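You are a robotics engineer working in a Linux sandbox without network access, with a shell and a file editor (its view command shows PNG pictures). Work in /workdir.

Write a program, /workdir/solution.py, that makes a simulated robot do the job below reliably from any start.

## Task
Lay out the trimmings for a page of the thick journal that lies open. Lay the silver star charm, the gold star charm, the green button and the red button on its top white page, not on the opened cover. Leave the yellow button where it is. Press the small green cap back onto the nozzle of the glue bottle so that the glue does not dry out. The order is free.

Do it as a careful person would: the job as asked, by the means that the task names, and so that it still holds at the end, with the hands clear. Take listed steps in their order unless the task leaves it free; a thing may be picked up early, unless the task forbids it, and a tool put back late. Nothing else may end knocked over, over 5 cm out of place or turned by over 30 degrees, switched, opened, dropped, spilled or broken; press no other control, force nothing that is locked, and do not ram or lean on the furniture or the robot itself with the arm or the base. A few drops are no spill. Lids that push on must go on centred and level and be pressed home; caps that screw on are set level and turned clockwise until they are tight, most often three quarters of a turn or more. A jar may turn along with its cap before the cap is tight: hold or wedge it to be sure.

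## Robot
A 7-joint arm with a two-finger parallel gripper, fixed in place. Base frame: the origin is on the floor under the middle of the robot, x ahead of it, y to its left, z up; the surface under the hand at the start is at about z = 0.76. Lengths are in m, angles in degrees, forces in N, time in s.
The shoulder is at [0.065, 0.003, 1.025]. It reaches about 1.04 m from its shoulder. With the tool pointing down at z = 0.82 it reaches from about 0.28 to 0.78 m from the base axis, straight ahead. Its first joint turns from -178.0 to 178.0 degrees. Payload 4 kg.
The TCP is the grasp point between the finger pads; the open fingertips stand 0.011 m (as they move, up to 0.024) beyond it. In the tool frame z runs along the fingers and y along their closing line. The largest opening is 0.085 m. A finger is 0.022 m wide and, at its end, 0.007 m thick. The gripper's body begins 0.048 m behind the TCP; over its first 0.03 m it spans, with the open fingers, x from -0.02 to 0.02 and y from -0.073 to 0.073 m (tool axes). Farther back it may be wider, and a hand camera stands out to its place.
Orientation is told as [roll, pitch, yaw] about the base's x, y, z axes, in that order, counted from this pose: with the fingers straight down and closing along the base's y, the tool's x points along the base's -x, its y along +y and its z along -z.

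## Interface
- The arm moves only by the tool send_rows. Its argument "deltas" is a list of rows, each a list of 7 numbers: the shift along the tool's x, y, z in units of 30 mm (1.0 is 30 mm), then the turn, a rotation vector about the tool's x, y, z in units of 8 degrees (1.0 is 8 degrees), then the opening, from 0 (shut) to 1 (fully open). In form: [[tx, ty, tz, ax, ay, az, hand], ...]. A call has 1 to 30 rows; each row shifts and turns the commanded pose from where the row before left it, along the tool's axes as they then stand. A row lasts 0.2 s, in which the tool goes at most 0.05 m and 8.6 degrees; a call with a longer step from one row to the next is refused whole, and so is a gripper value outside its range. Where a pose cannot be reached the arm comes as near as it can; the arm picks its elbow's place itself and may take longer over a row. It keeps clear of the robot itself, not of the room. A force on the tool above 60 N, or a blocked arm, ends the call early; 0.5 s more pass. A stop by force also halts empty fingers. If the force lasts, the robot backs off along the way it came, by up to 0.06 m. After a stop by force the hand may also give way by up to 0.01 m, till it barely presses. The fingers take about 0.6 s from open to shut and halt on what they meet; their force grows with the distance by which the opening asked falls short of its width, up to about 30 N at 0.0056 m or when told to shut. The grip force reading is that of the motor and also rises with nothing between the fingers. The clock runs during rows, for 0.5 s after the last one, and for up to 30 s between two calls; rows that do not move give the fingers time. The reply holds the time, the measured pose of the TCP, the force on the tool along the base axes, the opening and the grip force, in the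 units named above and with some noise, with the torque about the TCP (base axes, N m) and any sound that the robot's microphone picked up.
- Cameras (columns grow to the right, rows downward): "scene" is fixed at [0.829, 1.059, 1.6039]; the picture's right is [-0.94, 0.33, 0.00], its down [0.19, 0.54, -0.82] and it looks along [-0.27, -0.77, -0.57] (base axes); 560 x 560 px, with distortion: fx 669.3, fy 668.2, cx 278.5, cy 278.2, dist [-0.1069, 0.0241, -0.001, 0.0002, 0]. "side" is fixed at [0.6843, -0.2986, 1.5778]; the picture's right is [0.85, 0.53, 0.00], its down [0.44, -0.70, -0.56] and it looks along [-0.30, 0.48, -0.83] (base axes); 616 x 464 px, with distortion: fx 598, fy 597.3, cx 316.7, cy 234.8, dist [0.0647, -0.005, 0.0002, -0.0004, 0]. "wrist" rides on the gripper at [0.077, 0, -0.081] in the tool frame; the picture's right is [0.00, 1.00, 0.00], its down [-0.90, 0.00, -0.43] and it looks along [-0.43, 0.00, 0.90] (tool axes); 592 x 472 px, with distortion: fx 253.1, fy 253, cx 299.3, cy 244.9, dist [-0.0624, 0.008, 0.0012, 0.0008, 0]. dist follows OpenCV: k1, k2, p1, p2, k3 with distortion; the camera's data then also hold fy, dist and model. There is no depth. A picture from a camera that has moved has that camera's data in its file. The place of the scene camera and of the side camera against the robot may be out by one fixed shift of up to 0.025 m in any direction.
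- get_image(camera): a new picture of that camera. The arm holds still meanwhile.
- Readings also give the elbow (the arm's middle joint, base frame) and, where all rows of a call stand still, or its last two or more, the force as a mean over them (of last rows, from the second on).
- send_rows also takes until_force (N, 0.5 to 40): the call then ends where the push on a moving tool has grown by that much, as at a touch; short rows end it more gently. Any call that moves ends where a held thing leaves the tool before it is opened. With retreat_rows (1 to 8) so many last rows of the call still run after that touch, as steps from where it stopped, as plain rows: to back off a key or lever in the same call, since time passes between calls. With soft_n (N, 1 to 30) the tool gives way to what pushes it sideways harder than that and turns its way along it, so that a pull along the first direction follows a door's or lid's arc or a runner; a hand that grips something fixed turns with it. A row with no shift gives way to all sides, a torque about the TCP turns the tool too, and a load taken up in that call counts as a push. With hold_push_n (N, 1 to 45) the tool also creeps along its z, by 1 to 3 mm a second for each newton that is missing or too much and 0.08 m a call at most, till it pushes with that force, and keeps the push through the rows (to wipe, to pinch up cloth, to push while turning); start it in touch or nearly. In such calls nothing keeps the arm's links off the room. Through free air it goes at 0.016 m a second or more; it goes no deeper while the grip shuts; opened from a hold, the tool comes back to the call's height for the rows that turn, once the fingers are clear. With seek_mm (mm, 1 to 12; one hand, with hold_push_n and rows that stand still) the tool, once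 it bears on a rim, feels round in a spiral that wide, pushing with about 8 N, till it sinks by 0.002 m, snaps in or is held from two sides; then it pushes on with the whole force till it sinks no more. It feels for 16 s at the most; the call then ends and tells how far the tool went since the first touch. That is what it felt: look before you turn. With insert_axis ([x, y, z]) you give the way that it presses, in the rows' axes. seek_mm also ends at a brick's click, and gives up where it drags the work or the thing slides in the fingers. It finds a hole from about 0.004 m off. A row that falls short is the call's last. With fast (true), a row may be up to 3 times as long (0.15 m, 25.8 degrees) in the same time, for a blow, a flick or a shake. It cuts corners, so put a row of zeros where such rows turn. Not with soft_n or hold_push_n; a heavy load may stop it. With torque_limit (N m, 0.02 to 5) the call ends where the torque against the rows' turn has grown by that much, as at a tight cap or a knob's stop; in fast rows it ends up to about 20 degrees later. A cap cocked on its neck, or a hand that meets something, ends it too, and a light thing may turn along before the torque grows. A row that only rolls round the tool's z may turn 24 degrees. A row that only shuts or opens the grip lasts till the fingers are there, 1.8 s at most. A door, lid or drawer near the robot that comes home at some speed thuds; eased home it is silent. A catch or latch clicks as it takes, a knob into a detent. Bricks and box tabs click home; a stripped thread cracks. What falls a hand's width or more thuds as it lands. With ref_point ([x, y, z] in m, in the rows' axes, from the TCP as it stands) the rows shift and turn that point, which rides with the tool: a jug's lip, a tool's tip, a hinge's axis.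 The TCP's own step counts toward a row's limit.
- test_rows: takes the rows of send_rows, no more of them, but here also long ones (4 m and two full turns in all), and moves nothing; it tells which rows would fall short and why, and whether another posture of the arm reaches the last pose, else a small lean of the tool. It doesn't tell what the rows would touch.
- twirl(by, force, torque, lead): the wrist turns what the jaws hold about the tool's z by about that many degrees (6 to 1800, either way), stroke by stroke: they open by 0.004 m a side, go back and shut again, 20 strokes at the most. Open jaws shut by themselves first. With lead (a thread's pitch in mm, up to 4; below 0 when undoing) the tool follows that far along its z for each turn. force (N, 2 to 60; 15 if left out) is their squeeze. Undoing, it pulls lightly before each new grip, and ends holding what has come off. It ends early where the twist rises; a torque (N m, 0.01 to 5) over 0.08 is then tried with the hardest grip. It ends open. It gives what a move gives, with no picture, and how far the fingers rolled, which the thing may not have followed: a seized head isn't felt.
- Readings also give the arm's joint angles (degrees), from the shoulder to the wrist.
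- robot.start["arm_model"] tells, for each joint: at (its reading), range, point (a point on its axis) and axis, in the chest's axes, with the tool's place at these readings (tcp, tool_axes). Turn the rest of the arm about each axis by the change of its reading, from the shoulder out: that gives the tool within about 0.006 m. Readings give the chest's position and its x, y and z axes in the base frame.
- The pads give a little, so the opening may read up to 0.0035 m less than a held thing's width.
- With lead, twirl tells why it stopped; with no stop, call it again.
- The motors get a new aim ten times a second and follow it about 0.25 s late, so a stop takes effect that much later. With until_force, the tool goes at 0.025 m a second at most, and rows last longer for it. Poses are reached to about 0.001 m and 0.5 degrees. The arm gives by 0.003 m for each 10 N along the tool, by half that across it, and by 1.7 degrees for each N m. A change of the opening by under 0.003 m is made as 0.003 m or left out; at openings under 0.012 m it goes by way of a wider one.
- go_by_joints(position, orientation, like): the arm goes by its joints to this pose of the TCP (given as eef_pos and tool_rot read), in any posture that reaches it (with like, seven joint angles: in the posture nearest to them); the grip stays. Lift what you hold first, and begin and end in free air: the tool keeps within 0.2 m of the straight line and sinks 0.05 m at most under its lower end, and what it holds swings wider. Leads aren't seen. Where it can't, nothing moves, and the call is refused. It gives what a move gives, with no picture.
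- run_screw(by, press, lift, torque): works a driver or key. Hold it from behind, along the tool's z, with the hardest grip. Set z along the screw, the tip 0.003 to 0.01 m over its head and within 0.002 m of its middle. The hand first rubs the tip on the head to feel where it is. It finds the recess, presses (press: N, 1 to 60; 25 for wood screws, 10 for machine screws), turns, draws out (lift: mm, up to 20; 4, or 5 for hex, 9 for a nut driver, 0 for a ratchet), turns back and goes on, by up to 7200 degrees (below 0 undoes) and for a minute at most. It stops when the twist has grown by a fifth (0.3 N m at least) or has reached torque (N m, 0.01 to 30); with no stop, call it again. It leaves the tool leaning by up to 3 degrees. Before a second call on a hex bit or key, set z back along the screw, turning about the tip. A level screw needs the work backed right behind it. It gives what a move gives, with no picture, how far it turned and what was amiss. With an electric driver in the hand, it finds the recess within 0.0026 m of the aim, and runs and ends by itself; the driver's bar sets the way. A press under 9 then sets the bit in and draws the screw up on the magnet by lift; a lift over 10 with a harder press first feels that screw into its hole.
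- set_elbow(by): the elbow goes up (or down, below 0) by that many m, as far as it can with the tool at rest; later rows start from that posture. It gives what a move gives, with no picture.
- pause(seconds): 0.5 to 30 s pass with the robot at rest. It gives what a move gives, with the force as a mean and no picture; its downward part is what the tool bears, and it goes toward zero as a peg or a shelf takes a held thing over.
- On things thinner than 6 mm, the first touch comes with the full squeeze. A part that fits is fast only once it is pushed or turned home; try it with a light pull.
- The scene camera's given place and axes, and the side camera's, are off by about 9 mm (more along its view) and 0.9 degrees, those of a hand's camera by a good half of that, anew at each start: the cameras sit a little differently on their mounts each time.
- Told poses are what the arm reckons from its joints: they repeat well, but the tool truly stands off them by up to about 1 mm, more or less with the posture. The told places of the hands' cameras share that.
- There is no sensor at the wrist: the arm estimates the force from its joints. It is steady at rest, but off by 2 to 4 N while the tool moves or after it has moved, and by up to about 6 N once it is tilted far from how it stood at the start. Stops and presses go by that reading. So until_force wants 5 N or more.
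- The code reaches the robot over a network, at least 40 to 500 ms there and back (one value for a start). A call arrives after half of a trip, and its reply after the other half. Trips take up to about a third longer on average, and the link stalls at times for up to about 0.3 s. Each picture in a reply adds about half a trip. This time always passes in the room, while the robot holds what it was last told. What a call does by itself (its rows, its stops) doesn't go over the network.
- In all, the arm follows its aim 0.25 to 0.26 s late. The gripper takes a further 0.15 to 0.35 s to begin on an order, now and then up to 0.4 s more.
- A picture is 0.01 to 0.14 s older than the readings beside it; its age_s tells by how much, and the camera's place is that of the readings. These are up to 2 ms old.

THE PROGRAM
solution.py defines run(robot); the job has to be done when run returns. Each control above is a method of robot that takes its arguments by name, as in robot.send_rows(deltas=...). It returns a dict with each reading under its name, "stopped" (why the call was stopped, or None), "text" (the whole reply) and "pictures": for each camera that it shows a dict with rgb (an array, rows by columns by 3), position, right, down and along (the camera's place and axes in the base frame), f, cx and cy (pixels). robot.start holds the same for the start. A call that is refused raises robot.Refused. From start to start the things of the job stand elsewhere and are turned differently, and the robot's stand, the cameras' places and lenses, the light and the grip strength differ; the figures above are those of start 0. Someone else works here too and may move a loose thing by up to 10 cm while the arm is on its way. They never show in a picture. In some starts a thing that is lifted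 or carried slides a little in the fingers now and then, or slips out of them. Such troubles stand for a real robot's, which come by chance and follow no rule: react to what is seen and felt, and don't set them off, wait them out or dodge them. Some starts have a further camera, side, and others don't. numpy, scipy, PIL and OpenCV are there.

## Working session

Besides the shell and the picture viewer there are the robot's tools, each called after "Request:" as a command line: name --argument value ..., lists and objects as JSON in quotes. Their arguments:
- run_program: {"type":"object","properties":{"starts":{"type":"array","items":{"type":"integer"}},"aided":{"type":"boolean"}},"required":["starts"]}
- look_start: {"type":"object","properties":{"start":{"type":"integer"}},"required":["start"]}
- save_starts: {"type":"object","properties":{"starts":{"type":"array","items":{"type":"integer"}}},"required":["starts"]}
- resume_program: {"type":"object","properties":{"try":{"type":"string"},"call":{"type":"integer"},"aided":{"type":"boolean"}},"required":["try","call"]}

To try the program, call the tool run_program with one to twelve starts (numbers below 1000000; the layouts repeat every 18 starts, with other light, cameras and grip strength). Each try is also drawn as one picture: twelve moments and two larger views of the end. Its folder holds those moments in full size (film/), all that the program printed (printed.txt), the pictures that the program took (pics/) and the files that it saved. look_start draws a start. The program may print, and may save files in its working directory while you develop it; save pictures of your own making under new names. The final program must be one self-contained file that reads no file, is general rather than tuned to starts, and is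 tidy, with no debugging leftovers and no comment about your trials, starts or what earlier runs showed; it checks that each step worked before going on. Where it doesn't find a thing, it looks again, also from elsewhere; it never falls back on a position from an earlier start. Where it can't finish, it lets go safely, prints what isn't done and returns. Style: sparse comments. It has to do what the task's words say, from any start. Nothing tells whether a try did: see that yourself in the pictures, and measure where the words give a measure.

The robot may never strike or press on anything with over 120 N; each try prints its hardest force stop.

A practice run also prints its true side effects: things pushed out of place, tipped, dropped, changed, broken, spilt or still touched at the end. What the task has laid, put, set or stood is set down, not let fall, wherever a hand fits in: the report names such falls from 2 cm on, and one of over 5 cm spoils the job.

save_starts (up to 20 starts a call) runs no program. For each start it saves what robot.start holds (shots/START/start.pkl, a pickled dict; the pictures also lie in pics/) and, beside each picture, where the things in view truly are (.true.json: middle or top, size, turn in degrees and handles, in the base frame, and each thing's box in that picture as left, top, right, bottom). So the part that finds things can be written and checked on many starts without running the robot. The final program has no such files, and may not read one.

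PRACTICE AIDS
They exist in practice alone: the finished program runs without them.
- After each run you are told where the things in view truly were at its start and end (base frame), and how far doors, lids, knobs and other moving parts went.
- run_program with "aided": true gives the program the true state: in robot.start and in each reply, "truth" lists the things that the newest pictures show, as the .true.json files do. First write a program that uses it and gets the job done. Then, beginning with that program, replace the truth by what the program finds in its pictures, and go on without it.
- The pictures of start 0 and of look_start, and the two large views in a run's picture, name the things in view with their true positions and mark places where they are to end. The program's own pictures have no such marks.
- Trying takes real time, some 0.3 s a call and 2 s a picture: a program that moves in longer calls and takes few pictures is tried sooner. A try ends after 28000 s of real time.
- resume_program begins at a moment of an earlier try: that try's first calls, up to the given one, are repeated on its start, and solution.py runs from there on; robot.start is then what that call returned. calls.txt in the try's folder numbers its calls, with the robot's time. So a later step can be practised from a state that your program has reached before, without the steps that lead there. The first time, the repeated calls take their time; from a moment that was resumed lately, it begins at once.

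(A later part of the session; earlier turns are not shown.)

```bash
cd /workdir; ls; wc -l src/*.py; cat mk.sh; ls dev
```

```text
__pycache__
dev
final_a.py
final_b.py
lg.sh
m_scene0.png
m_scene1.png
m_scene2.png
m_side0.png
m_side1.png
m_side2.png
m_wrist0.png
m_wrist1.png
m_wrist2.png
mk.sh
pics
runs
shots
sl.sh
solution.py
src
src_v1
src_v2
src_v3
src_v4
start0
truths.py
v.png
v2.png
   14 src/a_head.py
  143 src/b_view.py
  161 src/c_flat.py
  147 src/d_solid.py
  135 src/e_page.py
  137 src/f_arm.py
  162 src/g_plan.py
  122 src/h_scene.py
  422 src/i_job.py
 1443 total
#!/bin/bash
cd /workdir; cat src/*.py > solution.py; for f in "$@"; do cat dev/$f.py >> solution.py; done; python -m py_compile solution.py && wc -l solution.py
base.py
base2.py
data.py
g_stats.py
hook.py
kin.py
mont.py
old.py
pg.pkl
sol.py
surv.pkl
t1.py
t_4.py
t_b.py
t_c61.py
t_cache.py
t_cal.py
t_capped.py
t_close.py
t_col.py
t_flat.py
t_flat2.py
t_lowpage.py
t_names.py
t_out.py
t_p.py
t_p2.py
t_p3.py
t_p4.py
t_path.py
t_show.py
t_solid.py
t_stress.py
t_stress2.py
t_v.py
x_cap.py
x_drag.py
x_hold.py
x_lean.py
x_page.py
x_slip.py
x_stop.py
x_stray.py
x_tip.py
```

```bash
cd /workdir; cat src/*.py | head -520
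```

```text
"""Lay four trimmings on the journal's top page and press the cap onto the glue bottle."""
import collections
import contextlib
import functools
import itertools
import re

import cv2
import numpy as np
from scipy.optimize import least_squares, minimize
from scipy.spatial.transform import Rotation

TABLE = 0.76
UP = np.array([0.0, 0.0, 1.0])


# ---------------------------------------------------------------- pictures

class View:
    """One picture with its camera; `mount` is the shared correction of that camera's place."""

    def __init__(self, picture, mount, tool=None, width=0.085):
        self.rgb = np.ascontiguousarray(picture["rgb"][:, :, :3], np.uint8)
        self.told_at = np.array(picture["position"], float)
        axes = np.array([picture["right"], picture["down"], picture["along"]], float).T
        self.told_axes = Rotation.from_matrix(axes).as_matrix()
        self.focal = np.array([picture["f"], picture.get("fy", picture["f"])], float)
        self.middle = np.array([picture["cx"], picture["cy"]], float)
        self.dist = np.array(picture.get("dist", np.zeros(5)), float)
        self.tool, self.width, self.blobs = tool, width, None
        self.remount(mount)

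    def remount(self, mount):
        self.at = self.told_at + self.told_axes @ mount[:3]
        self.axes = self.told_axes @ Rotation.from_rotvec(mount[3:]).as_matrix()
        self._free = None

    def balance(self, gains):
        self.rgb, self.blobs = np.uint8(np.minimum(self.rgb * gains + 0.5, 255)), None

    def project(self, points):
        local = (np.asarray(points, float) - self.at) @ self.axes
        depth = np.maximum(local[..., 2], 1e-6)
        x, y = np.clip(local[..., 0] / depth, -2, 2), np.clip(local[..., 1] / depth, -2, 2)
        k1, k2, p1, p2, k3 = self.dist
        r2 = x * x + y * y
        gain = 1 + r2 * (k1 + r2 * (k2 + r2 * k3))
        bent = np.stack([x * gain + 2 * p1 * x * y + p2 * (r2 + 2 * x * x),
                         y * gain + p1 * (r2 + 2 * y * y) + 2 * p2 * x * y], -1)
        return np.where(local[..., 2:] > 0.01, bent * self.focal + self.middle, -1e4)

    def local_rays(self, pixels):
        flat = (np.asarray(pixels, float).reshape(-1, 1, 2) - self.middle) / self.focal
        flat = cv2.undistortPointsIter(flat, np.eye(3), self.dist, None, None, (3, 30, 1e-9))
        return unit(np.c_[flat.reshape(-1, 2), np.ones(len(flat))])

    def on_level(self, pixels, z):
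        rays = self.local_rays(pixels) @ self.axes.T
        return self.at + rays * ((z - self.at[2]) / np.minimum(rays[:, 2], -1e-3))[:, None]

    @property
    def free(self):
        """Where the picture is not covered by the hand."""
        if self._free is None:
            self._free = np.ones(self.rgb.shape[:2], np.uint8)
            if self.tool is not None:
                place, axes = self.tool
                for corners in finger_boxes(self.width):
                    pixels = self.project(place + corners[corners[:, 2] > -0.2] @ axes.T)
                    cv2.fillConvexPoly(self._free, cv2.convexHull(pixels.round().astype(np.int32)), 0)
                self._free = cv2.erode(self._free, np.ones((5, 5), np.uint8))
        return self._free

    def sample(self, points, image=None):
        """The picture's values at a grid of points in space, and which of them are seen."""
        pixels = self.project(points).astype(np.float32)
        values = cv2.remap(self.rgb if image is None else image, pixels, None, cv2.INTER_LINEAR,
                           borderMode=cv2.BORDER_REPLICATE)
        return values, cv2.remap(self.free, pixels, None, cv2.INTER_NEAREST) > 0


def unit(v):
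    return v / np.linalg.norm(v, axis=-1, keepdims=True)


def box(xs, ys, zs):
    return np.array(list(itertools.product(xs, ys, zs)), float)


def tip_reach(width):
    """How far the fingertips stand beyond the TCP."""
    return float(np.interp(width, [0.02, 0.034, 0.051, 0.07, 0.085], [0.024, 0.0231, 0.0208, 0.0165, 0.011]))


def finger_boxes(width):
    """Convex pieces that enclose the fingers and their links, in the tool frame."""
    tip, half = tip_reach(width), width / 2
    pieces = [box((-0.03, 0.03), (-0.04, 0.04), (-0.075, -0.06))]
    for side in (-1, 1):
        pad = box((-0.011, 0.011), (half, half + 0.0075), (tip, tip - 0.038))
        back = np.r_[box((-0.008, 0.008), (half + 0.007, half + 0.013), (tip - 0.008,)),
                     box((-0.014, 0.014), (half, half + 0.021), (tip - 0.04,))]
        links = np.r_[box((-0.02, 0.02), (half + 0.001, half + 0.023), (tip - 0.04,)),
                      box((-0.02, 0.02), (half - 0.001,), (tip - 0.052,)),
                      box((-0.02, 0.02), (0.006, 0.058 + half * 0.35), (-0.05, -0.07))]
        pieces += [p * (1, side, 1) for p in (pad, back, links)]
    return pieces


def level_grid(low, high, z, step):
    """Points of a level rectangle; rows run along y and columns along x."""
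    x, y = np.meshgrid(np.arange(low[0], high[0] + step / 2, step), np.arange(low[1], high[1] + step / 2, step))
    return np.dstack([x, y, np.full_like(x, z)])


def calibrate(views):
    """The wrist camera's mount, from making the rays to matched features meet."""
    sift = cv2.SIFT_create(900, contrastThreshold=0.02)
    features = []
    for view in views:
        mask = cv2.erode(view.free, np.ones((15, 15), np.uint8))
        keys, marks = sift.detectAndCompute(cv2.cvtColor(view.rgb, cv2.COLOR_RGB2GRAY), mask)
        if len(keys) > 10:
            # SIFT's doubled first octave shifts its points by a quarter pixel.
            features.append((view, view.local_rays(cv2.KeyPoint_convert(keys) - 0.25), marks))
    pairs = []
    for (a, rays_a, marks_a), (b, rays_b, marks_b) in itertools.combinations(features, 2):
        if not 0.05 < np.linalg.norm(a.at - b.at) < 0.45:
            continue
        found = [(m.queryIdx, m.trainIdx) for m, n in cv2.BFMatcher().knnMatch(marks_a, marks_b, k=2)
                 if m.distance < 0.75 * n.distance]
        if len(found) >= 10:
            i, j = np.array(found).T
            pairs.append((a, b, rays_a[i], rays_b[j]))

    def misses(mount, pair):
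        a, b, rays_a, rays_b = pair
        turn = Rotation.from_rotvec(mount[3:]).as_matrix()
        u, v = rays_a @ (a.told_axes @ turn).T, rays_b @ (b.told_axes @ turn).T
        base = b.told_at - a.told_at + (b.told_axes - a.told_axes) @ mount[:3]
        across = np.cross(base, v)
        slope = np.hypot(np.linalg.norm(across, axis=1), np.linalg.norm(np.cross(base, u), axis=1))
        return (u * across).sum(1) / slope * a.focal[0]

    mount = np.zeros(6)
    for gate, scale in ((14, 3.0), (4, 1.0), (2, 0.5)):
        kept = [(a, b, u[good], v[good]) for a, b, u, v in pairs
                for good in [np.abs(misses(mount, (a, b, u, v))) < gate] if good.sum() >= 8]
        if len(kept) < 6:
            return None

        def residuals(m):
            soft = [scale * np.arctan(misses(m, p) / scale) * min(1, 40 / len(p[2])) ** 0.5 for p in kept]
            return np.concatenate(soft + [m[:3] / 0.008, m[3:] / 0.015])

        mount = least_squares(residuals, mount, x_scale=0.002).x
    return mount


# ---------------------------------------------------------------- stars and buttons

WANTED = ("star", "star", "green button", "red button")
STAR_R, BUTTON_R, WINDOW_R, HALF_THICK = 0.012, 0.0108, 0.0155, 0.002


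@functools.lru_cache(None)
def stencils(step):
    """A round window and the shapes within it: the button first, then the star at each turn."""
    n, fine = 2 * int(WINDOW_R / step) + 1, 8
    turns = np.arange(0, 72, 3 if step < 0.001 else 9)

    def drawn(radii, angles):
        canvas = np.zeros((n * fine, n * fine), np.uint8)
        corners = np.c_[radii * np.cos(angles), radii * np.sin(angles)] / step * fine + (n * fine - 1) / 2
        cv2.fillPoly(canvas, [(corners * 16).round().astype(np.int32)], 255, shift=4)
        return cv2.resize(canvas, (n, n), interpolation=cv2.INTER_AREA).astype(np.float32) / 255

    around, points = np.linspace(0, 2 * np.pi, 60, endpoint=False), np.radians(np.arange(10) * 36.0)
    shapes = [drawn(BUTTON_R, around)]
    shapes += [drawn(np.tile([STAR_R, STAR_R * 0.46], 5), points + np.radians(t)) for t in turns]
    return drawn(WINDOW_R, around), shapes, turns


def tones(rgb, light=0.45):
    """Lab colours in which brightness counts for less than hue."""
    lab = cv2.cvtColor(np.float32(rgb) / 255, cv2.COLOR_RGB2Lab)
    return (lab - np.float32([70, 0, 0])) * np.float32([light, 1, 1])


def colour_name(rgb):
    r, g, b = np.asarray(rgb, float) + 4
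    if r > 1.35 * g and g - b < 0.3 * (r - b):
        return "red"
    if g > 1.06 * r and g > 1.03 * b:
        return "green"
    return "yellow" if g > 1.2 * b and g - b > 0.6 * (r - b) else "other"


def fits_by_colour(rgb, seen, step):
    """For each shape and place, how much of the colours in the window the shape explains."""
    window, shapes, _ = stencils(step)
    image = tones(rgb)
    whole = cv2.filter2D(np.float32(seen), -1, window, borderType=cv2.BORDER_CONSTANT) > 0.93 * window.sum()
    spread = cv2.filter2D(image ** 2, -1, window) - cv2.filter2D(image, -1, window) ** 2 / window.sum()
    fits = []
    for shape in shapes:
        shape = cv2.GaussianBlur(shape, (0, 0), max(0.5, 0.0005 / step))
        shape -= (shape * window).sum() / window.sum()
        fits.append((cv2.filter2D(image, -1, shape * window) ** 2).sum(2) / (shape * shape * window).sum())
    return np.array(fits) * whole / (spread.sum(2) + 1.5 * window.sum())


def edge_directions(image):
    """Per pixel, the edge's direction as a doubled-angle vector, and its energy."""
    gx, gy = (np.atleast_3d(cv2.Sobel(image, cv2.CV_32F, dx, 1 - dx, scale=0.125)) for dx in (1, 0))
    return np.dstack([(gx * gx - gy * gy).sum(2), (2 * gx * gy).sum(2)]), (gx * gx + gy * gy).sum(2)


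def fits_by_outline(rgb, seen, step):
    """For each shape and place, how well the edges follow its outline; glare and backgrounds matter less here."""
    blur = min(0.8, 0.0005 / step)
    directions, energy = edge_directions(cv2.GaussianBlur(tones(rgb, 1.0), (0, 0), blur))
    directions *= (seen / (energy + 0.6 * step / 0.0004))[:, :, None]
    directions = np.pad(directions, [(len(stencils(step)[0]) // 2,)] * 2 + [(0,)])
    outlines = (edge_directions(cv2.GaussianBlur(shape, (0, 0), blur)) for shape in stencils(step)[1])
    return np.array([cv2.matchTemplate(directions, wanted / weight.sum(), cv2.TM_CCORR) for wanted, weight in outlines])


def find_flat(view, low, high, z, step, least, fitter):
    """Stars and buttons on a level, the best fit first."""
    window, shapes, turns = stencils(step)
    n = len(window) // 2
    grid = level_grid(np.subtract(low[:2], n * step), np.add(high[:2], n * step), z, step)
    rgb, seen = view.sample(grid)
    if not seen[n:-n, n:-n].any():
        return []
    fits = fitter(rgb, seen, step)[:, n:-n, n:-n]
    best = fits.max(0)
    reach = 2 * int(0.008 / step) + 1
    found = []
    for row, col in np.argwhere((best >= least) & (best == cv2.dilate(best, np.ones((reach, reach))))):
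        which, patch = int(fits[:, row, col].argmax()), rgb[row:row + 2 * n + 1, col:col + 2 * n + 1]
        inner, outer = patch[shapes[which] > 0.9], patch[(shapes[which] < 0.1) & (window > 0.5)]
        cells = np.argwhere(best >= 0.95 * best[row, col])
        middle = cells[np.abs(cells - (row, col)).max(1) * step < 0.002].mean(0)
        found.append(dict(kind="star" if which else colour_name(inner.mean(0)) + " button",
                          at=grid[n, n] + step * np.array([middle[1], middle[0], 0]), turn=float(turns[which - 1]),
                          score=float(best[row, col]), view=view, outer=outer.mean(0)))
    return sorted(found, key=lambda f: -f["score"])


def find_outline(view, kind, at, radius, least):
    """A star or button of that kind near a place, or None."""
    found = find_flat(view, at - radius, at + radius, at[2], 0.0004, least, fits_by_outline)
    return next((f for f in found if f["kind"] == kind or kind != "star" and "other" in f["kind"]), None)


def meet(sightings, z):
    """The point nearest to the rays of the sightings; their level z holds where the rays don't tell."""
    normal, total = np.outer(UP, UP) * 1e-3, UP * z * 1e-3
    for seen in sightings:
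        ray = unit(seen["at"] - seen["view"].at)
        across = (np.eye(3) - np.outer(ray, ray)) * (0.3 / np.linalg.norm(seen["at"] - seen["view"].at)) ** 2
        normal, total = normal + across, total + across @ seen["at"]
    return np.linalg.solve(normal, total)


def in_sight(view, at, radius=WINDOW_R, farthest=0.5):
    ring = at + radius * np.array([[[1, 0, 0], [-1, 0, 0], [0, 1, 0], [0, -1, 0], [0, 0, 0]]])
    return np.linalg.norm(view.at - at) < farthest and view.sample(ring)[1].all()


def weigh_flat(views, kind, at, fitter):
    """Place in space and mean score of a star or button that is thought to lie near `at`."""
    views = [v for v in views if in_sight(v, at)]
    for margin in (0.008, 0.003):
        sightings = []
        for view in views:
            found = find_flat(view, at - margin, at + margin, at[2], 0.0006, 0.4, fitter)
            sightings += [f for f in found if f["kind"] == kind][:1]
        if not sightings:
            return None
        at = meet(sightings, at[2])
    # One view in three may be spoilt by glare or by something in front.
    scores = sorted((f["score"] for f in sightings), reverse=True) + [0.0] * (len(views) - len(sightings))
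    best = max(sightings, key=lambda f: f["score"])
    return dict(best, at=at, floor=at[2] - HALF_THICK, votes=len(sightings),
                score=float(np.mean(scores[:max(1, round(len(views) * 0.6))])))


def search_flat(views, low, high, levels):
    """All stars and buttons that several views agree on."""
    things = []
    for fitter, for_hint, for_star in ((fits_by_colour, 0.55, 0.66), (fits_by_outline, 0.3, 0.53)):
        for z in np.add(levels, HALF_THICK):
            hints, tried = [], [t["at"] for t in things]
            for view in views:
                near_low, near_high = np.maximum(low, view.at[:2] - 0.33), np.minimum(high, view.at[:2] + 0.33)
                if (near_low < near_high).all():
                    hints += find_flat(view, near_low, near_high, z, 0.0013, for_hint, fitter)
            hints = [f for f in hints if f["kind"] in WANTED + ("yellow button",)]
            for hint in sorted(hints, key=lambda f: -f["score"]):
                alike = [f["at"] for f in hints if f["kind"] == hint["kind"] and apart(f["at"], hint["at"]) < 0.008]
                if len(alike) < 2 or any(apart(hint["at"], at) < 0.012 for at in tried):
                    continue
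                tried.append(hint["at"])
                thing = weigh_flat(views, hint["kind"], np.mean(alike, 0), fitter)
                if thing is None or thing["score"] < (for_star if thing["kind"] == "star" else 0.66):
                    continue
                printed_on_blue = thing["outer"][2] > 1.2 * thing["outer"][0]
                known = any(apart(thing["at"], t["at"]) < 0.012 for t in things)
                if abs(thing["at"][2] - z) < 0.016 and not printed_on_blue and not known:
                    things.append(thing)
    return things


def apart(a, b):
    return float(np.hypot(a[0] - b[0], a[1] - b[1]))


# ---------------------------------------------------------------- cap and bottle

# Outlines of turned parts as (radius, height over the foot).
CAP = ((0.0062, 0.0004), (0.004, 0.0205))
COLLAR = ((0.0125, 0.13), (0.0127, 0.1423), (0.0052, 0.147))
CAPPED = COLLAR + ((0.004, 0.1735),)
ROUND = np.stack([f(np.radians(np.arange(0, 360, 15))) for f in (np.cos, np.sin)], 1)


def green_blobs(view):
    """Green patches of a picture, each with its reach in every direction of ROUND."""
    if view.blobs is not None:
        return view.blobs
    soft = cv2.GaussianBlur(np.float32(view.rgb), (0, 0), 0.7)
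    r, g, b = np.moveaxis(soft, 2, 0)
    green = (g - r) / (g + r + 25)
    # A small patch takes on some of the colour around it, so on the wood a dark and faintly green one will do.
    around = np.float32(cv2.medianBlur(view.rgb, 25))
    faint = (green > 0) & (around[:, :, 0] > 1.08 * around[:, :, 1]) & (r < 0.72 * around[:, :, 0])
    seeds = ((green > 0.08) | faint) & (g > 0.9 * b) & (view.free > 0)
    # This is low on the green plastic in any shade, so an edge lies halfway up to what is behind it.
    pale = view.rgb[:, :, 0] - np.float32(0.6) * view.rgb[:, :, 1]
    behind = cv2.dilate(r - 0.6 * g, np.ones((7, 7), np.uint8))
    count, labels, stats, centres = cv2.connectedComponentsWithStats(np.uint8(seeds))
    open_space = cv2.erode(view.free, np.ones((5, 5), np.uint8), borderValue=0)
    view.blobs = []
    for label in range(1, count):
        left, top, wide, high, area = stats[label]
        if not 15 <= area <= 20000:
            continue
        left, top = max(left - 4, 0), max(top - 4, 0)
        window = np.s_[top:top + high + 8, left:left + wide + 8]
        own = np.uint8(labels[window] == label)
        near = cv2.dilate(own, cv2.getStructuringElement(cv2.MORPH_ELLIPSE, (5, 5)))
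        edge = (np.maximum(behind[window], 30) + max(np.percentile(pale[window][own > 0], 20), 0)) / 2
        inside = np.where(near > 0, edge - pale[window], -20)
        inside = np.where(behind[window] < 30, own * 40.0 - 20, inside)
        fine = cv2.resize(np.float32(inside), None, fx=4, fy=4, interpolation=cv2.INTER_LINEAR)
        points = cv2.findNonZero(np.uint8(fine > 0))
        if points is None:
            continue
        hull = np.float32((cv2.convexHull(points)[:, 0] + 0.5) / 4 - 0.5 + (left, top))
        size = cv2.contourArea(hull)
        if size > 10 and (fine > 0).sum() / 16 > 0.6 * size:
            ends = hull[(hull @ ROUND.T).argmax(0)]
            col, row = np.clip(ends.round().astype(int), 0, np.array(labels.shape[::-1]) - 1).T
            view.blobs.append(dict(view=view, hull=hull, size=size, middle=ends.mean(0), reach=(ends * ROUND).sum(1),
                                   sure=open_space[row, col] > 0))
    return view.blobs


def turned_part(profile, foot, axis=UP):
    across = unit(np.cross(axis, [0.3, 0.1, 0.05]))
    ring = ROUND @ np.array([across, np.cross(axis, across)])
    return np.concatenate([foot + height * axis + radius * ring for radius, height in profile])


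def overlap(blob, points):
    outline = cv2.convexHull(np.float32(blob["view"].project(points)))
    common = cv2.intersectConvexConvex(outline, blob["hull"])[0]
    return common / (cv2.contourArea(outline) + blob["size"] - common)


def lying_axis(heading):
    slope = (CAP[0][0] - CAP[1][0]) / CAP[1][1]
    return unit(np.array([np.cos(heading), np.sin(heading), -slope]))


def weigh_solid(views, profile, middle, heading=None, firm=0.01):
    """Fit a turned part near `middle`: upright, or lying toward a heading. Its height holds to about `firm`."""
    half = (profile[0][1] + profile[-1][1]) / 2

    def posed(x):
        axis = UP if heading is None else lying_axis(x[3] * 100)
        return turned_part(profile, x[:3] - half * axis, axis)

    def residuals(x):
        points = posed(x)
        misses = [((b["view"].project(points) @ ROUND.T).max(0) - b["reach"]) for b in blobs]
        misses = [(m - np.median(m[b["sure"]]) * 0.7)[b["sure"]] for m, b in zip(misses, blobs)]
        return np.concatenate(misses + [[(x[2] - middle[2]) / firm * 0.7]])

    x = np.array(middle if heading is None else [*middle, heading / 100], float)
    views = [v for v in views if in_sight(v, x[:3], profile[0][0], 0.55)]
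    for least in (0.08, 0.45):
        blobs = []
        for view in views:
            spot = view.project(x[:3])
            near = [b for b in green_blobs(view) if np.linalg.norm(b["middle"] - spot) < 60 and b["sure"].sum() > 12]
            best = max(near, key=lambda b: overlap(b, posed(x)), default=None)
            if best is not None and overlap(best, posed(x)) > least:
                blobs.append(best)
        if not blobs:
            return None
        x = least_squares(residuals, x, x_scale=0.001, loss="soft_l1", f_scale=0.5, xtol=1e-5, max_nfev=30).x
    scores = sorted((overlap(b, posed(x)) for b in blobs), reverse=True) + [0.0] * (len(views) - len(blobs))
    return dict(at=x[:3], heading=None if heading is None else x[3] * 100, votes=len(blobs),
                score=float(np.mean(scores[:max(1, round(len(views) * 0.6))])))


def hints_of_solid(views, profile, z, low, high):
    """Places on a level at which green patches of about the part's size coincide."""
    half = (profile[0][1] + profile[-1][1]) / 2
    hints = []
    for view in views:
        for blob in green_blobs(view):
            at = view.on_level(blob["middle"], z)[0]
            if (low <= at[:2]).all() and (at[:2] <= high).all() and np.linalg.norm(at - view.at) < 0.55:
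                if overlap(blob, turned_part(profile, at - half * UP)) > 0.35:
                    hints.append(at)
    places = []
    for at in hints:
        if all(apart(at, p) > 0.008 for p in places):
            places.append(np.median([h for h in hints if apart(h, at) < 0.012], 0))
    return places


def find_bottle(views, profile, low, high):
    z = TABLE + (profile[0][1] + profile[-1][1]) / 2
    firm = 0.01 if len(views) > 1 else 0.0005
    found = [weigh_solid(views, profile, at, firm=firm) for at in hints_of_solid(views, profile, z, low, high)]
    found = [f for f in found if f and f["score"] > 0.8 and abs(f["at"][2] - z) < 0.008]
    return max(found, key=lambda f: f["score"] + 0.02 * f["votes"], default=None)


def weigh_cap(views, at, firm=0.01):
    """The cap near `at`, which is a point of the surface that it stands or lies on."""
    found = [weigh_solid(views, CAP, at + 0.0105 * UP, firm=firm)]
    if not found[0] or found[0]["score"] < 0.85:
        found += [weigh_solid(views, CAP, at + 0.005 * UP, h, firm) for h in np.radians([0, 60, 120, 180, 240, 300])]
    best = max(filter(None, found), key=lambda f: f["score"], default=None)
    if best and best["score"] > 0.75:
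        return dict(best, kind="cap", floor=best["at"][2] - (0.0105 if best["heading"] is None else 0.005))
    return None


def is_standing(thing):
    return thing["kind"] == "cap" and thing["heading"] is None


def search_cap(views, low, high, levels):
    hints = [at for z in levels for at in hints_of_solid(views, CAP, z + 0.008, low, high)]
    found = [weigh_cap(views, at - 0.008 * UP) for at in hints]
    found = [f for f in found if f and f["votes"] >= min(2, len(views)) and TABLE - 0.006 < f["floor"] < 0.86]
    return sorted(found, key=lambda f: -f["score"])[:1]


# ---------------------------------------------------------------- table and journal

MAT_Z, SPINE_Z, PAGE_Z = 0.774, 0.825, 0.822
PAGE_HALF = np.array([0.056, 0.086])
WOOD_HUE = np.array([1.17, 1.0, 0.82])


def wood_colour(views):
    """The usual colour of the table in front of the robot."""
    grid = level_grid((0.3, -0.3), (0.52, 0.45), TABLE, 0.01)
    return np.median(np.concatenate([rgb[seen] for rgb, seen in (v.sample(grid) for v in views)]), 0)


def white_balance(wood):
    """Gains that take out the camera's colour cast."""
    gains = WOOD_HUE / wood
    if wood[0] > 248:
        # An overexposed red is truly higher than it reads.
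        gains[0] = min(gains[:2])
    return gains / gains.min()


def against_wood(rgb, wood):
    """Brightness, blueness and greenness as logarithms, all zero for the table's wood."""
    r, g, b = np.moveaxis(np.log((cv2.GaussianBlur(np.float32(rgb), (0, 0), 0.8) + 3) / (wood + 3)), -1, 0)
    return r, b - r, g - r - 0.45 * (b - r)


def kraft_and_white(rgb, wood):
    light, blue, green = against_wood(rgb, wood)
    kraft = np.interp(blue, [-0.75, -0.62, -0.21, -0.14], [0, 1, 1, 0]) * (np.abs(green - 0.06) < 0.1) * (light > -0.7)
    return kraft, np.clip((blue - 0.1) / 0.1, 0, 1) * (light > -0.35)


def bare_table(views, wood, grid):
    """Where on a grid at table level any view shows plain wood."""
    bare = np.zeros(grid.shape[:2], bool)
    for view in views:
        rgb, seen = view.sample(grid)
        light, blue, green = against_wood(rgb, wood)
        near = np.linalg.norm(grid - view.at, axis=2) < 0.55
        bare |= seen & near & (light > -0.7) & (np.abs(blue + 0.02) < 0.14) & (np.abs(green) < 0.06)
    return bare


def page_frame(page):
    """Axes of the page on the level: from the spine to the free edge, and along the spine."""
    c, s = np.cos(page["turn"]), np.sin(page["turn"])
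    return np.array([[c, s, 0.0], [-s, c, 0.0]])


def page_margin(page, points):
    return (PAGE_HALF - np.abs((points - page["at"]) @ page_frame(page).T)).min(-1)
```

```bash
cd /workdir; cat src/*.py | sed -n 520,1022p
```

```text
    return (PAGE_HALF - np.abs((points - page["at"]) @ page_frame(page).T)).min(-1)


def on_page(page, at, margin):
    return page_margin(page, at) > margin and at[2] > PAGE_Z - 0.012


def find_page(views, wood, low, high):
    """The white page, by the strip of kraft cover that adjoins it along the spine."""
    step = 0.002
    grid = level_grid(np.subtract(low, 0.16), np.add(high, 0.16), SPINE_Z, step)
    maps = np.zeros((*grid.shape[:2], 3), np.float32)
    for view in views:
        rgb, seen = view.sample(grid)
        kraft, white = kraft_and_white(rgb, wood)
        slant = np.linalg.norm(grid - view.at, axis=2) / (view.at[2] - SPINE_Z)
        maps += np.dstack([kraft, white, np.ones_like(kraft)]) * (seen * (slant < 1.7) / slant ** 4)[:, :, None]
    known = maps[:, :, 2:] > 0
    maps = np.float32(np.dstack([maps[:, :, :2] / np.maximum(maps[:, :, 2:], 1e-6), known]))

    def patch(u, w):
        return box(np.arange(*u, 0.004), np.arange(w[0], w[1] + 0.001, 0.004), (0,))[:, :2]

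    cover, sheet = patch((-0.1, -0.063), (-0.096, 0.096)), patch((-0.056, 0.04), (-0.08, 0.08))
    rim = np.r_[patch((-0.06, -0.05), (-0.08, 0.08)), patch((-0.1, -0.063), (0.1, 0.12)),
                patch((-0.1, -0.063), (-0.12, -0.1))]
    parts = ((cover, 0, 0.6), (sheet, 1, 0.4), (rim, 0, -0.6))

    def scores(poses):
        c, s = np.cos(poses[:, 2:]), np.sin(poses[:, 2:])
        total = 0
        for points, channel, weight in parts:
            x = poses[:, :1] + c * points[:, 0] - s * points[:, 1] - grid[0, 0, 0]
            y = poses[:, 1:2] + s * points[:, 0] + c * points[:, 1] - grid[0, 0, 1]
            values = cv2.remap(maps, np.float32(x / step), np.float32(y / step), cv2.INTER_LINEAR).mean(1)
            total = total + weight * values[:, channel] / np.maximum(values[:, 2], 0.75)
        return total

    places = level_grid(low, high, 0, 0.012).reshape(-1, 3)
    cells = np.float32((places[None, :, :2] - grid[0, 0, :2]) / step)
    places = places[cv2.remap(cv2.blur(maps[:, :, 1], (35, 35)), cells, None, cv2.INTER_NEAREST)[0] > 0.4]
    if not len(places):
        return None
    tries = [places + (0, 0, turn) for turn in np.radians(np.arange(0, 360, 10))]
    best = max((poses[scores(poses).argmax()] for poses in tries), key=lambda pose: scores(pose[None])[0])
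    around = box(*[(-2, -1, 0, 1, 2)] * 3) * (1, 1, 15)
    for size in (0.004, 0.004, 0.002, 0.001):
        values = scores(best + around * size)
        best = best + size * around[values > values.max() - 0.004].mean(0)
    page = dict(at=np.array([*best[:2], PAGE_Z]), turn=best[2], score=float(values.max()), raised=True)
    return dict(page, at=page["at"] + along_spine(views, wood, page) * page_frame(page)[1])


def along_spine(views, wood, page):
    """How far the page lies along the spine from where it is thought to be, by the ends of the sloping cover."""
    strip = level_grid((-0.085, -0.117), (-0.07, 0.123), 0, 0.001)
    points = page["at"] + strip[:, :, :2] @ page_frame(page) + (0.024 + 0.36 * strip[:, :, :1]) * UP
    shifts, ends = np.arange(-12, 13), []
    for view in views:
        rgb, seen = view.sample(points)
        kraft = kraft_and_white(rgb, wood)[0].mean(1)
        # Each end is taken from the views that look at it from within, where no wall shows below it.
        for side in (-1, 1):
            rows = 120 + side * 98 + shifts
            within = side * (view.at - page["at"]) @ page_frame(page)[1] < 0.11
            if within and seen[rows].all() and kraft[rows].max() > 0.7:
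                ends.append((side, side * (kraft[rows].sum() / kraft[rows].max() - 12.5)))
    sides = [np.median([end for s, end in ends if s == side]) for side in {s for s, _ in ends}]
    return 0.001 * float(np.mean(sides)) if sides else 0.0


def page_misfit(view, wood, page):
    """How much of the kraft cover a view shows missing beside the page, or lying where none should be."""
    strip = level_grid((-0.095, -0.13), (-0.02, 0.13), 0, 0.002)
    u, w = strip[:, :, 0], np.abs(strip[:, :, 1])
    points = page["at"] + strip[:, :, :2] @ page_frame(page) + np.minimum(0.024 + 0.36 * u, 0)[:, :, None] * UP
    rgb, seen = view.sample(points)
    kraft = kraft_and_white(rgb, wood)[0] > 0.5
    beside, sheet = u < -0.072, (u > -0.048) & (w < 0.08)
    wrong = np.where(kraft, sheet | beside & (w > 0.11), beside & (w < 0.086))
    return (wrong & seen).sum() / max((beside & seen).sum(), 200)


# ---------------------------------------------------------------- arm

SHOULDER = np.array([0.06, 0.0, 1.025])
HAND_LENGTH, NEAREST, FARTHEST = 0.3095, 0.245, 0.718
HIGH, LOW, NEAR = 1.05, 0.98, 0.045


class Trouble(Exception):
    """A step did not work out."""


def orientation(turn, lean):
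    """Tool axes with the camera's side toward `turn` and the fingertips leaning that way by `lean`."""
    angles = np.stack([-np.asarray(lean), turn], -1)
    return Rotation.from_euler("yz", angles, degrees=True).as_matrix() @ np.diag([1.0, -1.0, -1.0])


def bearing(at):
    return float(np.degrees(np.arctan2(at[1] - SHOULDER[1], at[0] - SHOULDER[0])))


def wrapped(angle, period=360.0):
    return (angle + period / 2) % period - period / 2


def stretch(at, axes):
    """How far the wrist is from the shoulder."""
    return np.linalg.norm(at - HAND_LENGTH * axes[..., 2] - SHOULDER, axis=-1)


def hover_over(at, axes, z=HIGH):
    """The place at height z that is nearest to being over `at` and within reach."""
    wrist = np.array([at[0], at[1], z]) - HAND_LENGTH * axes[:, 2] - SHOULDER
    excess = np.hypot(*wrist[:2]) - np.sqrt(max((FARTHEST - 0.01) ** 2 - wrist[2] ** 2, 0.01))
    return np.array([*(at[:2] - max(excess, 0) * unit(wrist[:2])), z])


class Arm:
    def __init__(self, robot):
        self.robot, self.reading = robot, robot.start
        self.opening, self.holding = 0.0865, False
        self.turn, self.snapped = 0.0, False
        self.mount, self.gains = np.zeros(6), np.ones(3)

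    @property
    def at(self):
        return np.array(self.reading["eef_pos"], float)

    @property
    def axes(self):
        turned = Rotation.from_euler("xyz", self.reading["tool_rot"], degrees=True)
        return turned.as_matrix() @ np.diag([-1.0, 1.0, -1.0])

    @property
    def width(self):
        return self.reading["grip_width"]

    @property
    def lean(self):
        return np.degrees(np.arctan2(self.axes[2, 0], -self.axes[2, 2]))

    def rows(self, stops, step=0.045, swing=7.5):
        """Rows that lead along straight lines through stops of (place, turn, lean)."""
        rows, at, axes, angles = [], self.at, self.axes, np.array([self.turn, self.lean])
        for goal, *goal_angles in stops:
            change = goal_angles - angles
            count = int(max(np.linalg.norm(goal - at) / step, np.linalg.norm(change) / swing)) + 1
            for i in range(1, count + 1):
                ahead = orientation(*(angles + change * i / count))
                twist = Rotation.from_matrix(axes.T @ ahead).as_rotvec(degrees=True)
                rows.append([*map(float, np.r_[(goal - at) @ axes / count / 0.03, twist / 8]), self.opening / 0.0865])
                axes = ahead
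            at, angles = goal, angles + change
        return rows

    def send(self, rows, **options):
        for first in range(0, len(rows), 23):
            self.reading = self.robot.send_rows(deltas=rows[first:first + 23], **options)
            self.turn += wrapped(np.degrees(np.arctan2(self.axes[0, 1], -self.axes[1, 1])) - self.turn)
            for sound in re.findall("snap|click|pop", self.reading["text"].partition("heard")[2]):
                self.snapped = sound != "pop"
            if self.holding and self.width < 0.004:
                self.holding = False
                raise Trouble("it slipped from the fingers")
            if self.reading["stopped"]:
                return True
        return False

    def follow(self, stops, step):
        if self.send(self.rows(stops, step)) and np.linalg.norm(self.reading["force"]) > 20:
            raise Trouble("the hand met something")

    def move(self, goal, turn=None, lean=None, within=0.004, step=0.045):
        stop = (np.asarray(goal, float), self.turn if turn is None else turn, self.lean if lean is None else lean)
        for _ in range(3):
            self.follow([stop], step)
            askew = abs(self.turn - stop[1]) + abs(self.lean - stop[2])
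            miss = np.linalg.norm(self.at - stop[0]) + 0.001 * max(askew - 1, 0)
            if miss < within:
                return
        if miss > max(within, 0.004):
            raise Trouble("the arm fell short")

    def shift(self, by):
        """Shift the arm's aim slowly, keeping whatever push it has."""
        self.send(self.rows([(self.at + by, self.turn, self.lean)], 0.004))

    def feel_down(self, goal, beyond, likely=0.003):
        """Sink toward `goal` until something is touched; returns how far above it that was, or None.

        The force reading is rough, so a touch that is higher than `likely` is tried again."""
        for _ in range(3):
            before = self.at[2]
            if not self.send(self.rows([(goal - beyond * UP, self.turn, self.lean)], 0.004), until_force=6):
                return None
            if self.at[2] < goal[2] + likely or before - self.at[2] < 0.001:
                break
        return self.at[2] - goal[2]

    def grip(self, opening):
        self.opening, self.holding = opening, False
        self.send([[0.0] * 6 + [opening / 0.0865]] * 2)

    def unfold(self):
        """Take up a plain posture with the elbow up, from which rows reach the whole table."""
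        at = np.array([0.5, 0.1, HIGH + 0.03])
        self.reading = self.robot.go_by_joints(position=at.tolist(), orientation=[0, 0, -180],
                                               like=[bearing(at), 20, 0, 85, 0, 75, -bearing(at)])
        self.turn = 0.0

    def look(self):
        picture = self.robot.get_image(camera="wrist")["pictures"]["wrist"]
        view = View(picture, self.mount, (self.at, self.axes), self.width)
        view.balance(self.gains)
        return view


# ---------------------------------------------------------------- choosing a way

STROKE = 0.03


@functools.lru_cache(None)
def hand_points(width):
    """Points of the hand's underside in the tool frame."""
    tip, half = tip_reach(width), width / 2

    def plate(x, y, z, step=0.009):
        return box(*(np.linspace(a, b, int((b - a) / step) + 2) for a, b in (x, y)), (z,))

    disc = plate((-0.04, 0.04), (0, 0.04), -0.065)
    disc[:, :2] *= np.minimum(1, 0.04 / np.maximum(np.hypot(disc[:, 0], disc[:, 1]), 1e-6))[:, None]
    points = np.concatenate([
        plate((-0.011, 0.011), (half, half + 0.0075), tip, 0.004),
        plate((-0.008, 0.008), (half + 0.007, half + 0.013), tip - 0.008),
        plate((-0.013, 0.013), (half, half + 0.017), tip - 0.024),
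        plate((-0.02, 0.02), (half, half + 0.023), tip - 0.04),
        plate((-0.02, 0.02), (half + 0.02, half + 0.04), -0.035),
        plate((-0.02, 0.02), (0.04, 0.058 + 0.35 * half), -0.05), disc,
        plate((-0.058, -0.03), (0, 0.02), -0.085),
        plate((0.06, 0.104), (0, 0.022), -0.072, 0.015),
        plate((0.03, 0.085), (0, 0.049), -0.135, 0.015),
        *(plate((-0.058, 0.05), (0, 0.045), z, 0.025) for z in (-0.14, -0.19, -0.25, -0.32))])
    return np.r_[points, points * (1, -1, 1)]


def gap_to_bottle(points, bottle):
    radius = np.interp(points[..., 2], [0.885, 0.9, 0.91, 0.915], [0.019, 0.014, 0.014, 0.007])
    beside = np.linalg.norm(points[..., :2] - bottle[:2], axis=-1) - radius
    return np.maximum(beside, points[..., 2] - 0.936).min(-1)


def gap_to_thing(points, thing):
    radius, height = (0.007, 0.021) if is_standing(thing) else (0.012, 0.013 if thing["kind"] == "cap" else 0.005)
    beside = np.linalg.norm(points[..., :2] - thing["at"][:2], axis=-1) - radius
    return np.maximum(beside, points[..., 2] - thing["floor"] - height).min(-1)


def journal_under(points, page):
    """The journal's greatest height under points, and how far outside its outline they are."""
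    u, w = np.moveaxis((points - page["at"]) @ page_frame(page).T, -1, 0)
    top = np.interp(u, [-0.176, -0.06, 0.06], [0.781, 0.828, 0.858 if page["raised"] else 0.826])
    return top, np.maximum(np.abs(u + 0.057) - 0.119, np.where(u < -0.064, np.abs(w - 0.003) - 0.098, np.abs(w) - 0.09))


def gap_to_journal(points, page):
    top, outside = journal_under(points, page)
    return np.maximum(outside, points[..., 2] - top).min(-1)


def gap_to_spine(points, page):
    return np.maximum((points - page["at"]) @ page_frame(page)[0] + 0.06, points[..., 2] - SPINE_Z).min(-1)


def floor_normal(thing, page):
    """Straight up, except on the opened cover, which slopes away from the spine."""
    across = page_frame(page)[0]
    on_cover = thing["floor"] > TABLE + 0.025 and across @ (thing["at"] - page["at"]) < -0.07
    return unit(UP - 0.4 * on_cover * across)


def clutter_around(views, wood, thing):
    """A function that tells how far points are from whatever covers the table beside a thing."""
    step = 0.001
    grid = level_grid(thing["at"][:2] - 0.08, thing["at"][:2] + 0.08, TABLE + HALF_THICK, step)
    bare = cv2.morphologyEx(np.uint8(bare_table(views, wood, grid)), cv2.MORPH_OPEN, np.ones((7, 7), np.uint8))
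    bare[np.linalg.norm(grid[:, :, :2] - thing["at"][:2], axis=2) < 0.014] = 1
    bare = cv2.morphologyEx(bare, cv2.MORPH_CLOSE, np.ones((5, 5), np.uint8))
    distance = (cv2.distanceTransform(bare, cv2.DIST_L2, 5) - cv2.distanceTransform(1 - bare, cv2.DIST_L2, 5)) * step

    def gap(points):
        cells = np.clip(((points[..., :2] - grid[0, 0, :2]) / step).round().astype(int), 0, len(grid) - 1)
        return np.maximum(distance[cells[..., 1], cells[..., 0]], points[..., 2] - TABLE - 0.014).min(-1)

    return gap


def way_out(at, obstacles, scene):
    """The level stroke that takes a thing to where there is most room, but not toward the table's edge."""
    strokes = STROKE * np.c_[ROUND, np.zeros(len(ROUND))]
    strokes = strokes[at[0] + strokes[:, 0] > min(scene.edge, at[0]) - 0.003]
    places = at + strokes[:, None] * [[0.6], [1.0]]
    rooms = [gap(places) for gap, _ in obstacles] + [gap_to_bottle(places, scene.bottle) - 0.045]
    if on_page(scene.page, at, -0.005):
        rooms.append(page_margin(scene.page, places).min(-1))
    return strokes[np.exp(-np.array(rooms) / 0.015).sum(0).argmin()]


def ways_in(tips, width, turns, leans, shifts, bottle, obstacles, preference, aside=0.0, stroke=None):
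    """Poses that bring the fingers' lowest corner to the height of `tips`, around that place, the best first.

    `obstacles` are pairs of a gap function and the gap that is wanted. With `aside` the hand stands that far
    along its closing line; with `stroke` it has room to go on by that."""
    turn, lean, shift = box(turns, leans, shifts).T
    axes = orientation(turn, lean)
    ahead = np.c_[np.cos(np.radians(turn)), np.sin(np.radians(turn)), 0 * turn]
    goal = tips + shift[:, None] * ahead + aside * axes[:, :, 1] - tip_reach(width) * axes[:, :, 2]
    goal += 0.011 * np.abs(axes[:, 2:, 0]) * UP
    hand = np.einsum("nij,pj->npi", axes, hand_points(width))
    if stroke is not None:
        hand = np.concatenate([hand + part * stroke for part in (0, 0.5, 1)], 1)
    cost = preference(turn, lean, shift) + np.maximum(np.abs(turn - bearing(tips)) - 120, 0) / 60
    usable = (stretch(goal, axes) > NEAREST) & (stretch(goal + NEAR * UP, axes) < FARTHEST)
    for gap, wanted in obstacles:
        cost += 3 * np.maximum(1 - gap(goal[:, None] + hand) / wanted, 0) ** 2
    gaps = np.ones(len(goal))
    if apart(bottle, tips) < 0.25:
        hover = np.array([hover_over(g, a) for g, a in zip(goal, axes)])
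        way = [goal] + [goal + NEAR * UP + part * (hover - goal - NEAR * UP) for part in (0.15, 0.3, 0.45)]
        gaps = np.min([gap_to_bottle(place[:, None] + hand, bottle) for place in way], 0)
        cost += 8 * np.maximum(1 - gaps / 0.016, 0) ** 2 + 0.3 * np.maximum(1 - gaps / 0.05, 0)
    return [dict(tips=tips, goal=goal[i], turn=turn[i], lean=lean[i], width=width, stroke=stroke, cost=cost[i])
            for i in np.argsort(cost) if usable[i] and gaps[i] > 0.003]


def path_through(poses, width, scene):
    """Stops along straight legs through poses of (x, y, turn, lean), just clear of what is beneath; and a cost."""
    legs = [np.linspace(a, b, int(np.linalg.norm((b - a) * (1, 1, 0.002, 0.002)) / 0.012) + 2)
            for a, b in zip(poses, poses[1:])]
    path, corners = np.concatenate(legs), np.cumsum([len(leg) for leg in legs]) - 1
    along = np.r_[0, np.cumsum(np.linalg.norm(np.diff(path, axis=0) * (1, 1, 0.001, 0.001), axis=1))]
    axes, places = orientation(path[:, 2], path[:, 3]), path[:, :3] * (1, 1, 0)
    hand = places[:, None] + np.einsum("nij,pj->npi", axes, hand_points(width))
    tips = hand[:, :, 2].min(1)
    top, outside = journal_under(hand, scene.page)
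    z = (np.where(outside < 0.026, np.maximum(top, 0.818) + 0.012, TABLE + 0.035) - hand[:, :, 2]).max(1)
    gaps = gap_to_bottle(hand + z[:, None, None] * UP, scene.bottle)
    # Less room than usual will do near an end that lies close beside the bottle.
    wanted = [gaps[i] - 0.002 + 0.15 * np.abs(along - along[i]) for i in (0, -1) if gaps[i] > 0.003]
    z = np.where(gaps < np.min(wanted + [np.full_like(z, 0.025)], 0), TABLE + 0.2 - tips, z)
    z = (z - 1.6 * np.abs(along[:, None] - along)).max(1)
    places[:, 2] = z
    reach = stretch(places, axes)
    top, outside = journal_under(places, scene.page)
    # What falls on the sloping cover slides on down to the table.
    fall = z + tips - np.where((outside < 0) & (top > SPINE_Z), top, TABLE)
    lengths = np.hypot(np.diff(along), np.diff(z))
    cost = lengths @ (1 + 5 * (fall[1:] > 0.045) + 20 * (places[1:, 0] < scene.edge - 0.01))
    cost += 10 * (reach.min() < NEAREST or reach.max() > FARTHEST)
    bends = cv2.approxPolyDP(np.float32(np.c_[np.arange(len(z)) * 0.012, z]), 0.003, False)[:, 0, 0] / 0.012
    return [(places[i], *path[i, 2:]) for i in np.unique(np.r_[0, corners, bends.round()].astype(int))], cost


def low_path(start, end, width, scene):
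    """The way to carry a thing on which it has least far to fall."""
    rings = [centre[:2] + radius * ROUND[::2] for centre, radius in ((start, 0.07), (scene.bottle, 0.15), (end, 0.17))]
    found = []
    for detours in ([[]] + [[place] for ring in rings for place in ring], itertools.product(*rings[:2])):
        for places in detours:
            length = np.linalg.norm(np.diff([start[:2], *places, end[:2]], axis=0), axis=1).sum()
            for angles in (start[2:], end[2:]) if length < apart(start, end) + 0.25 else ():
                stops, cost = path_through([start, *(np.r_[place, angles] for place in places), end], width, scene)
                found.append((stops, cost + 0.15 * len(places)))
        stops, cost = min(found, key=lambda path: path[1])
        if cost < apart(start, end) + 0.9 or apart(end, scene.bottle) < 0.05:
            break
    return stops


# ---------------------------------------------------------------- what is where

AREA = np.array([0.2, -0.6]), np.array([0.95, 0.7])
LEVELS = (TABLE, MAT_Z, 0.8, PAGE_Z)
SURVEY = ((0.5, 0.3, -90, 0), (0.48, 0.05, -90, 0), (0.48, -0.2, -90, 0), (0.42, -0.2, 0, 0), (0.44, -0.3, 90, 0),
          (0.48, -0.05, 90, 0), (0.48, 0.2, 90, 0), (0.42, 0.42, 90, 0), (0.38, 0.36, 0, 20), (0.38, 0.1, 0, 20),
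          (0.66, 0.15, 0, 25))


class Scene:
    """The places of the things, kept up to date by looking with the hand's camera."""

    def __init__(self, arm):
        self.arm, self.views, self.things = arm, [], []
        self.wood = self.page = self.bottle = self.edge = None
        self.standpoints = itertools.cycle((((0, 0), HIGH), ((0.05, 0.06), HIGH - 0.04), ((0.02, -0.07), HIGH + 0.03)))
        self.capped = False

    def look(self):
        view = self.arm.look()
        self.views = self.views[-30:] + [view]
        return view

    def look_from(self, place, turn, lean, z=HIGH):
        self.arm.move(hover_over(place, orientation(turn, lean), z), turn, lean, within=0.02)
        return self.look()

    def survey(self, levels):
        """Look over the whole table, each time from other places."""
        shift, z = next(self.standpoints)
        views = [self.look_from(np.add((x, y), shift), turn, lean, z) for x, y, turn, lean in SURVEY]
        if self.wood is None:
            mount = calibrate(self.views)
            if mount is None:
                return
            self.arm.mount, self.arm.gains = mount, white_balance(wood_colour(views))
            for view in self.views:
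                view.remount(mount)
                view.balance(self.arm.gains)
            self.wood = wood_colour(views)
        self.notice_page(views, *AREA)
        self.take_stock(views, *AREA, levels)

    def explore(self):
        for _ in range(3):
            self.survey(LEVELS[:1])
            if self.page is not None and self.bottle is not None:
                # The table's near edge is not seen, but it is no farther away than the nearest thing.
                self.edge = min([self.bottle[0]] + [t["at"][0] for t in self.things])
                return
        raise Trouble("the journal and the bottle were not both found")

    def look_around(self, at, levels=LEVELS, radius=0.17, close=False):
        place = SHOULDER[:2] + unit(at[:2] - SHOULDER[:2]) * max(apart(at, SHOULDER), 0.3)
        side = 1 if self.arm.turn > bearing(at) else -1
        angles = ((135, 0), (45, 0), (-45, 0), (-135, 0)) if close else ((100, 5), (0, 20), (-100, 5))
        height = LOW if close else HIGH
        views = [self.look_from(place, bearing(at) + turn * side, lean, height) for turn, lean in angles]
        if apart(self.page["at"], at) < 0.2:
            self.notice_page(views)
        self.take_stock(views, np.maximum(at[:2] - radius, AREA[0]), np.minimum(at[:2] + radius, AREA[1]), levels)
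        return views

    def notice_page(self, views, low=None, high=None):
        """Update the page's place from views of the whole journal; tells whether it was seen."""
        before = self.page
        if low is None:
            low, high = before["at"][:2] - 0.11, before["at"][:2] + 0.11
        page = find_page(views, self.wood, low, high)
        if page is None or page["score"] < 0.8:
            return False
        moved = before is None or apart(before["at"], page["at"]) > 0.02
        doubtful = moved and before and all(page_misfit(view, self.wood, before) < 0.025 for view in views)
        if not doubtful:
            self.page = dict(page, raised=moved or before["raised"])
        return True

    def notice_bottle(self, views):
        """Update the bottle's place; tells whether it was seen."""
        found = find_bottle(views, CAPPED if self.capped else COLLAR, *AREA)
        if found:
            self.bottle = found["at"]
        return bool(found)

    def take_stock(self, views, low, high, levels):
        """Replace what is known of a region by what the views show."""
        found = search_flat(views, low, high, levels)
        for cap in [] if self.capped else search_cap(views, low, high, levels):
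            # From above, the cap can pass for the middle of a star.
            found = [f for f in found if f["kind"] != "star" or apart(f["at"], cap["at"]) > 0.008] + [cap]
        self.notice_bottle(views)

        def stale(thing):
            inside = (low <= thing["at"][:2]).all() and (thing["at"][:2] <= high).all()
            searched = min(abs(thing["floor"] - z) for z in levels) < 0.016
            return inside and searched or any(apart(thing["at"], f["at"]) < 0.012 for f in found)

        self.things = [t for t in self.things if not stale(t)] + found
        for thing in found:
            level = min(LEVELS, key=lambda z: abs(z - thing["floor"]))
            if thing["floor"] < TABLE or abs(level - thing["floor"]) < 0.007:
                thing["at"][2] += level - thing["floor"]
                thing["floor"] = level

    def forget(self, thing):
        self.things = [t for t in self.things if t is not thing]

    def neighbours(self, at, but=None):
        return [(functools.partial(gap_to_thing, thing=t), 0.004) for t in self.things
                if t is not but and apart(t["at"], at) < 0.1]

    def find_again(self, thing, radius):
        """The thing in a new picture, on the level that it is known to be on."""
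        view, at = self.arm.look(), thing["at"]
        if thing["kind"] != "cap":
            # Silver hardly stands out from the grey mat.
            return find_outline(view, thing["kind"], at, radius, 0.36 if TABLE + 0.008 < at[2] < 0.79 else 0.52)
        hints = hints_of_solid([view], CAP, at[2], at[:2] - radius, at[:2] + radius)
        found = [weigh_cap([view], np.array([*hint[:2], thing["floor"]]), 0.0003) for hint in hints]
        return max(filter(None, found), key=lambda f: f["score"], default=None)
```

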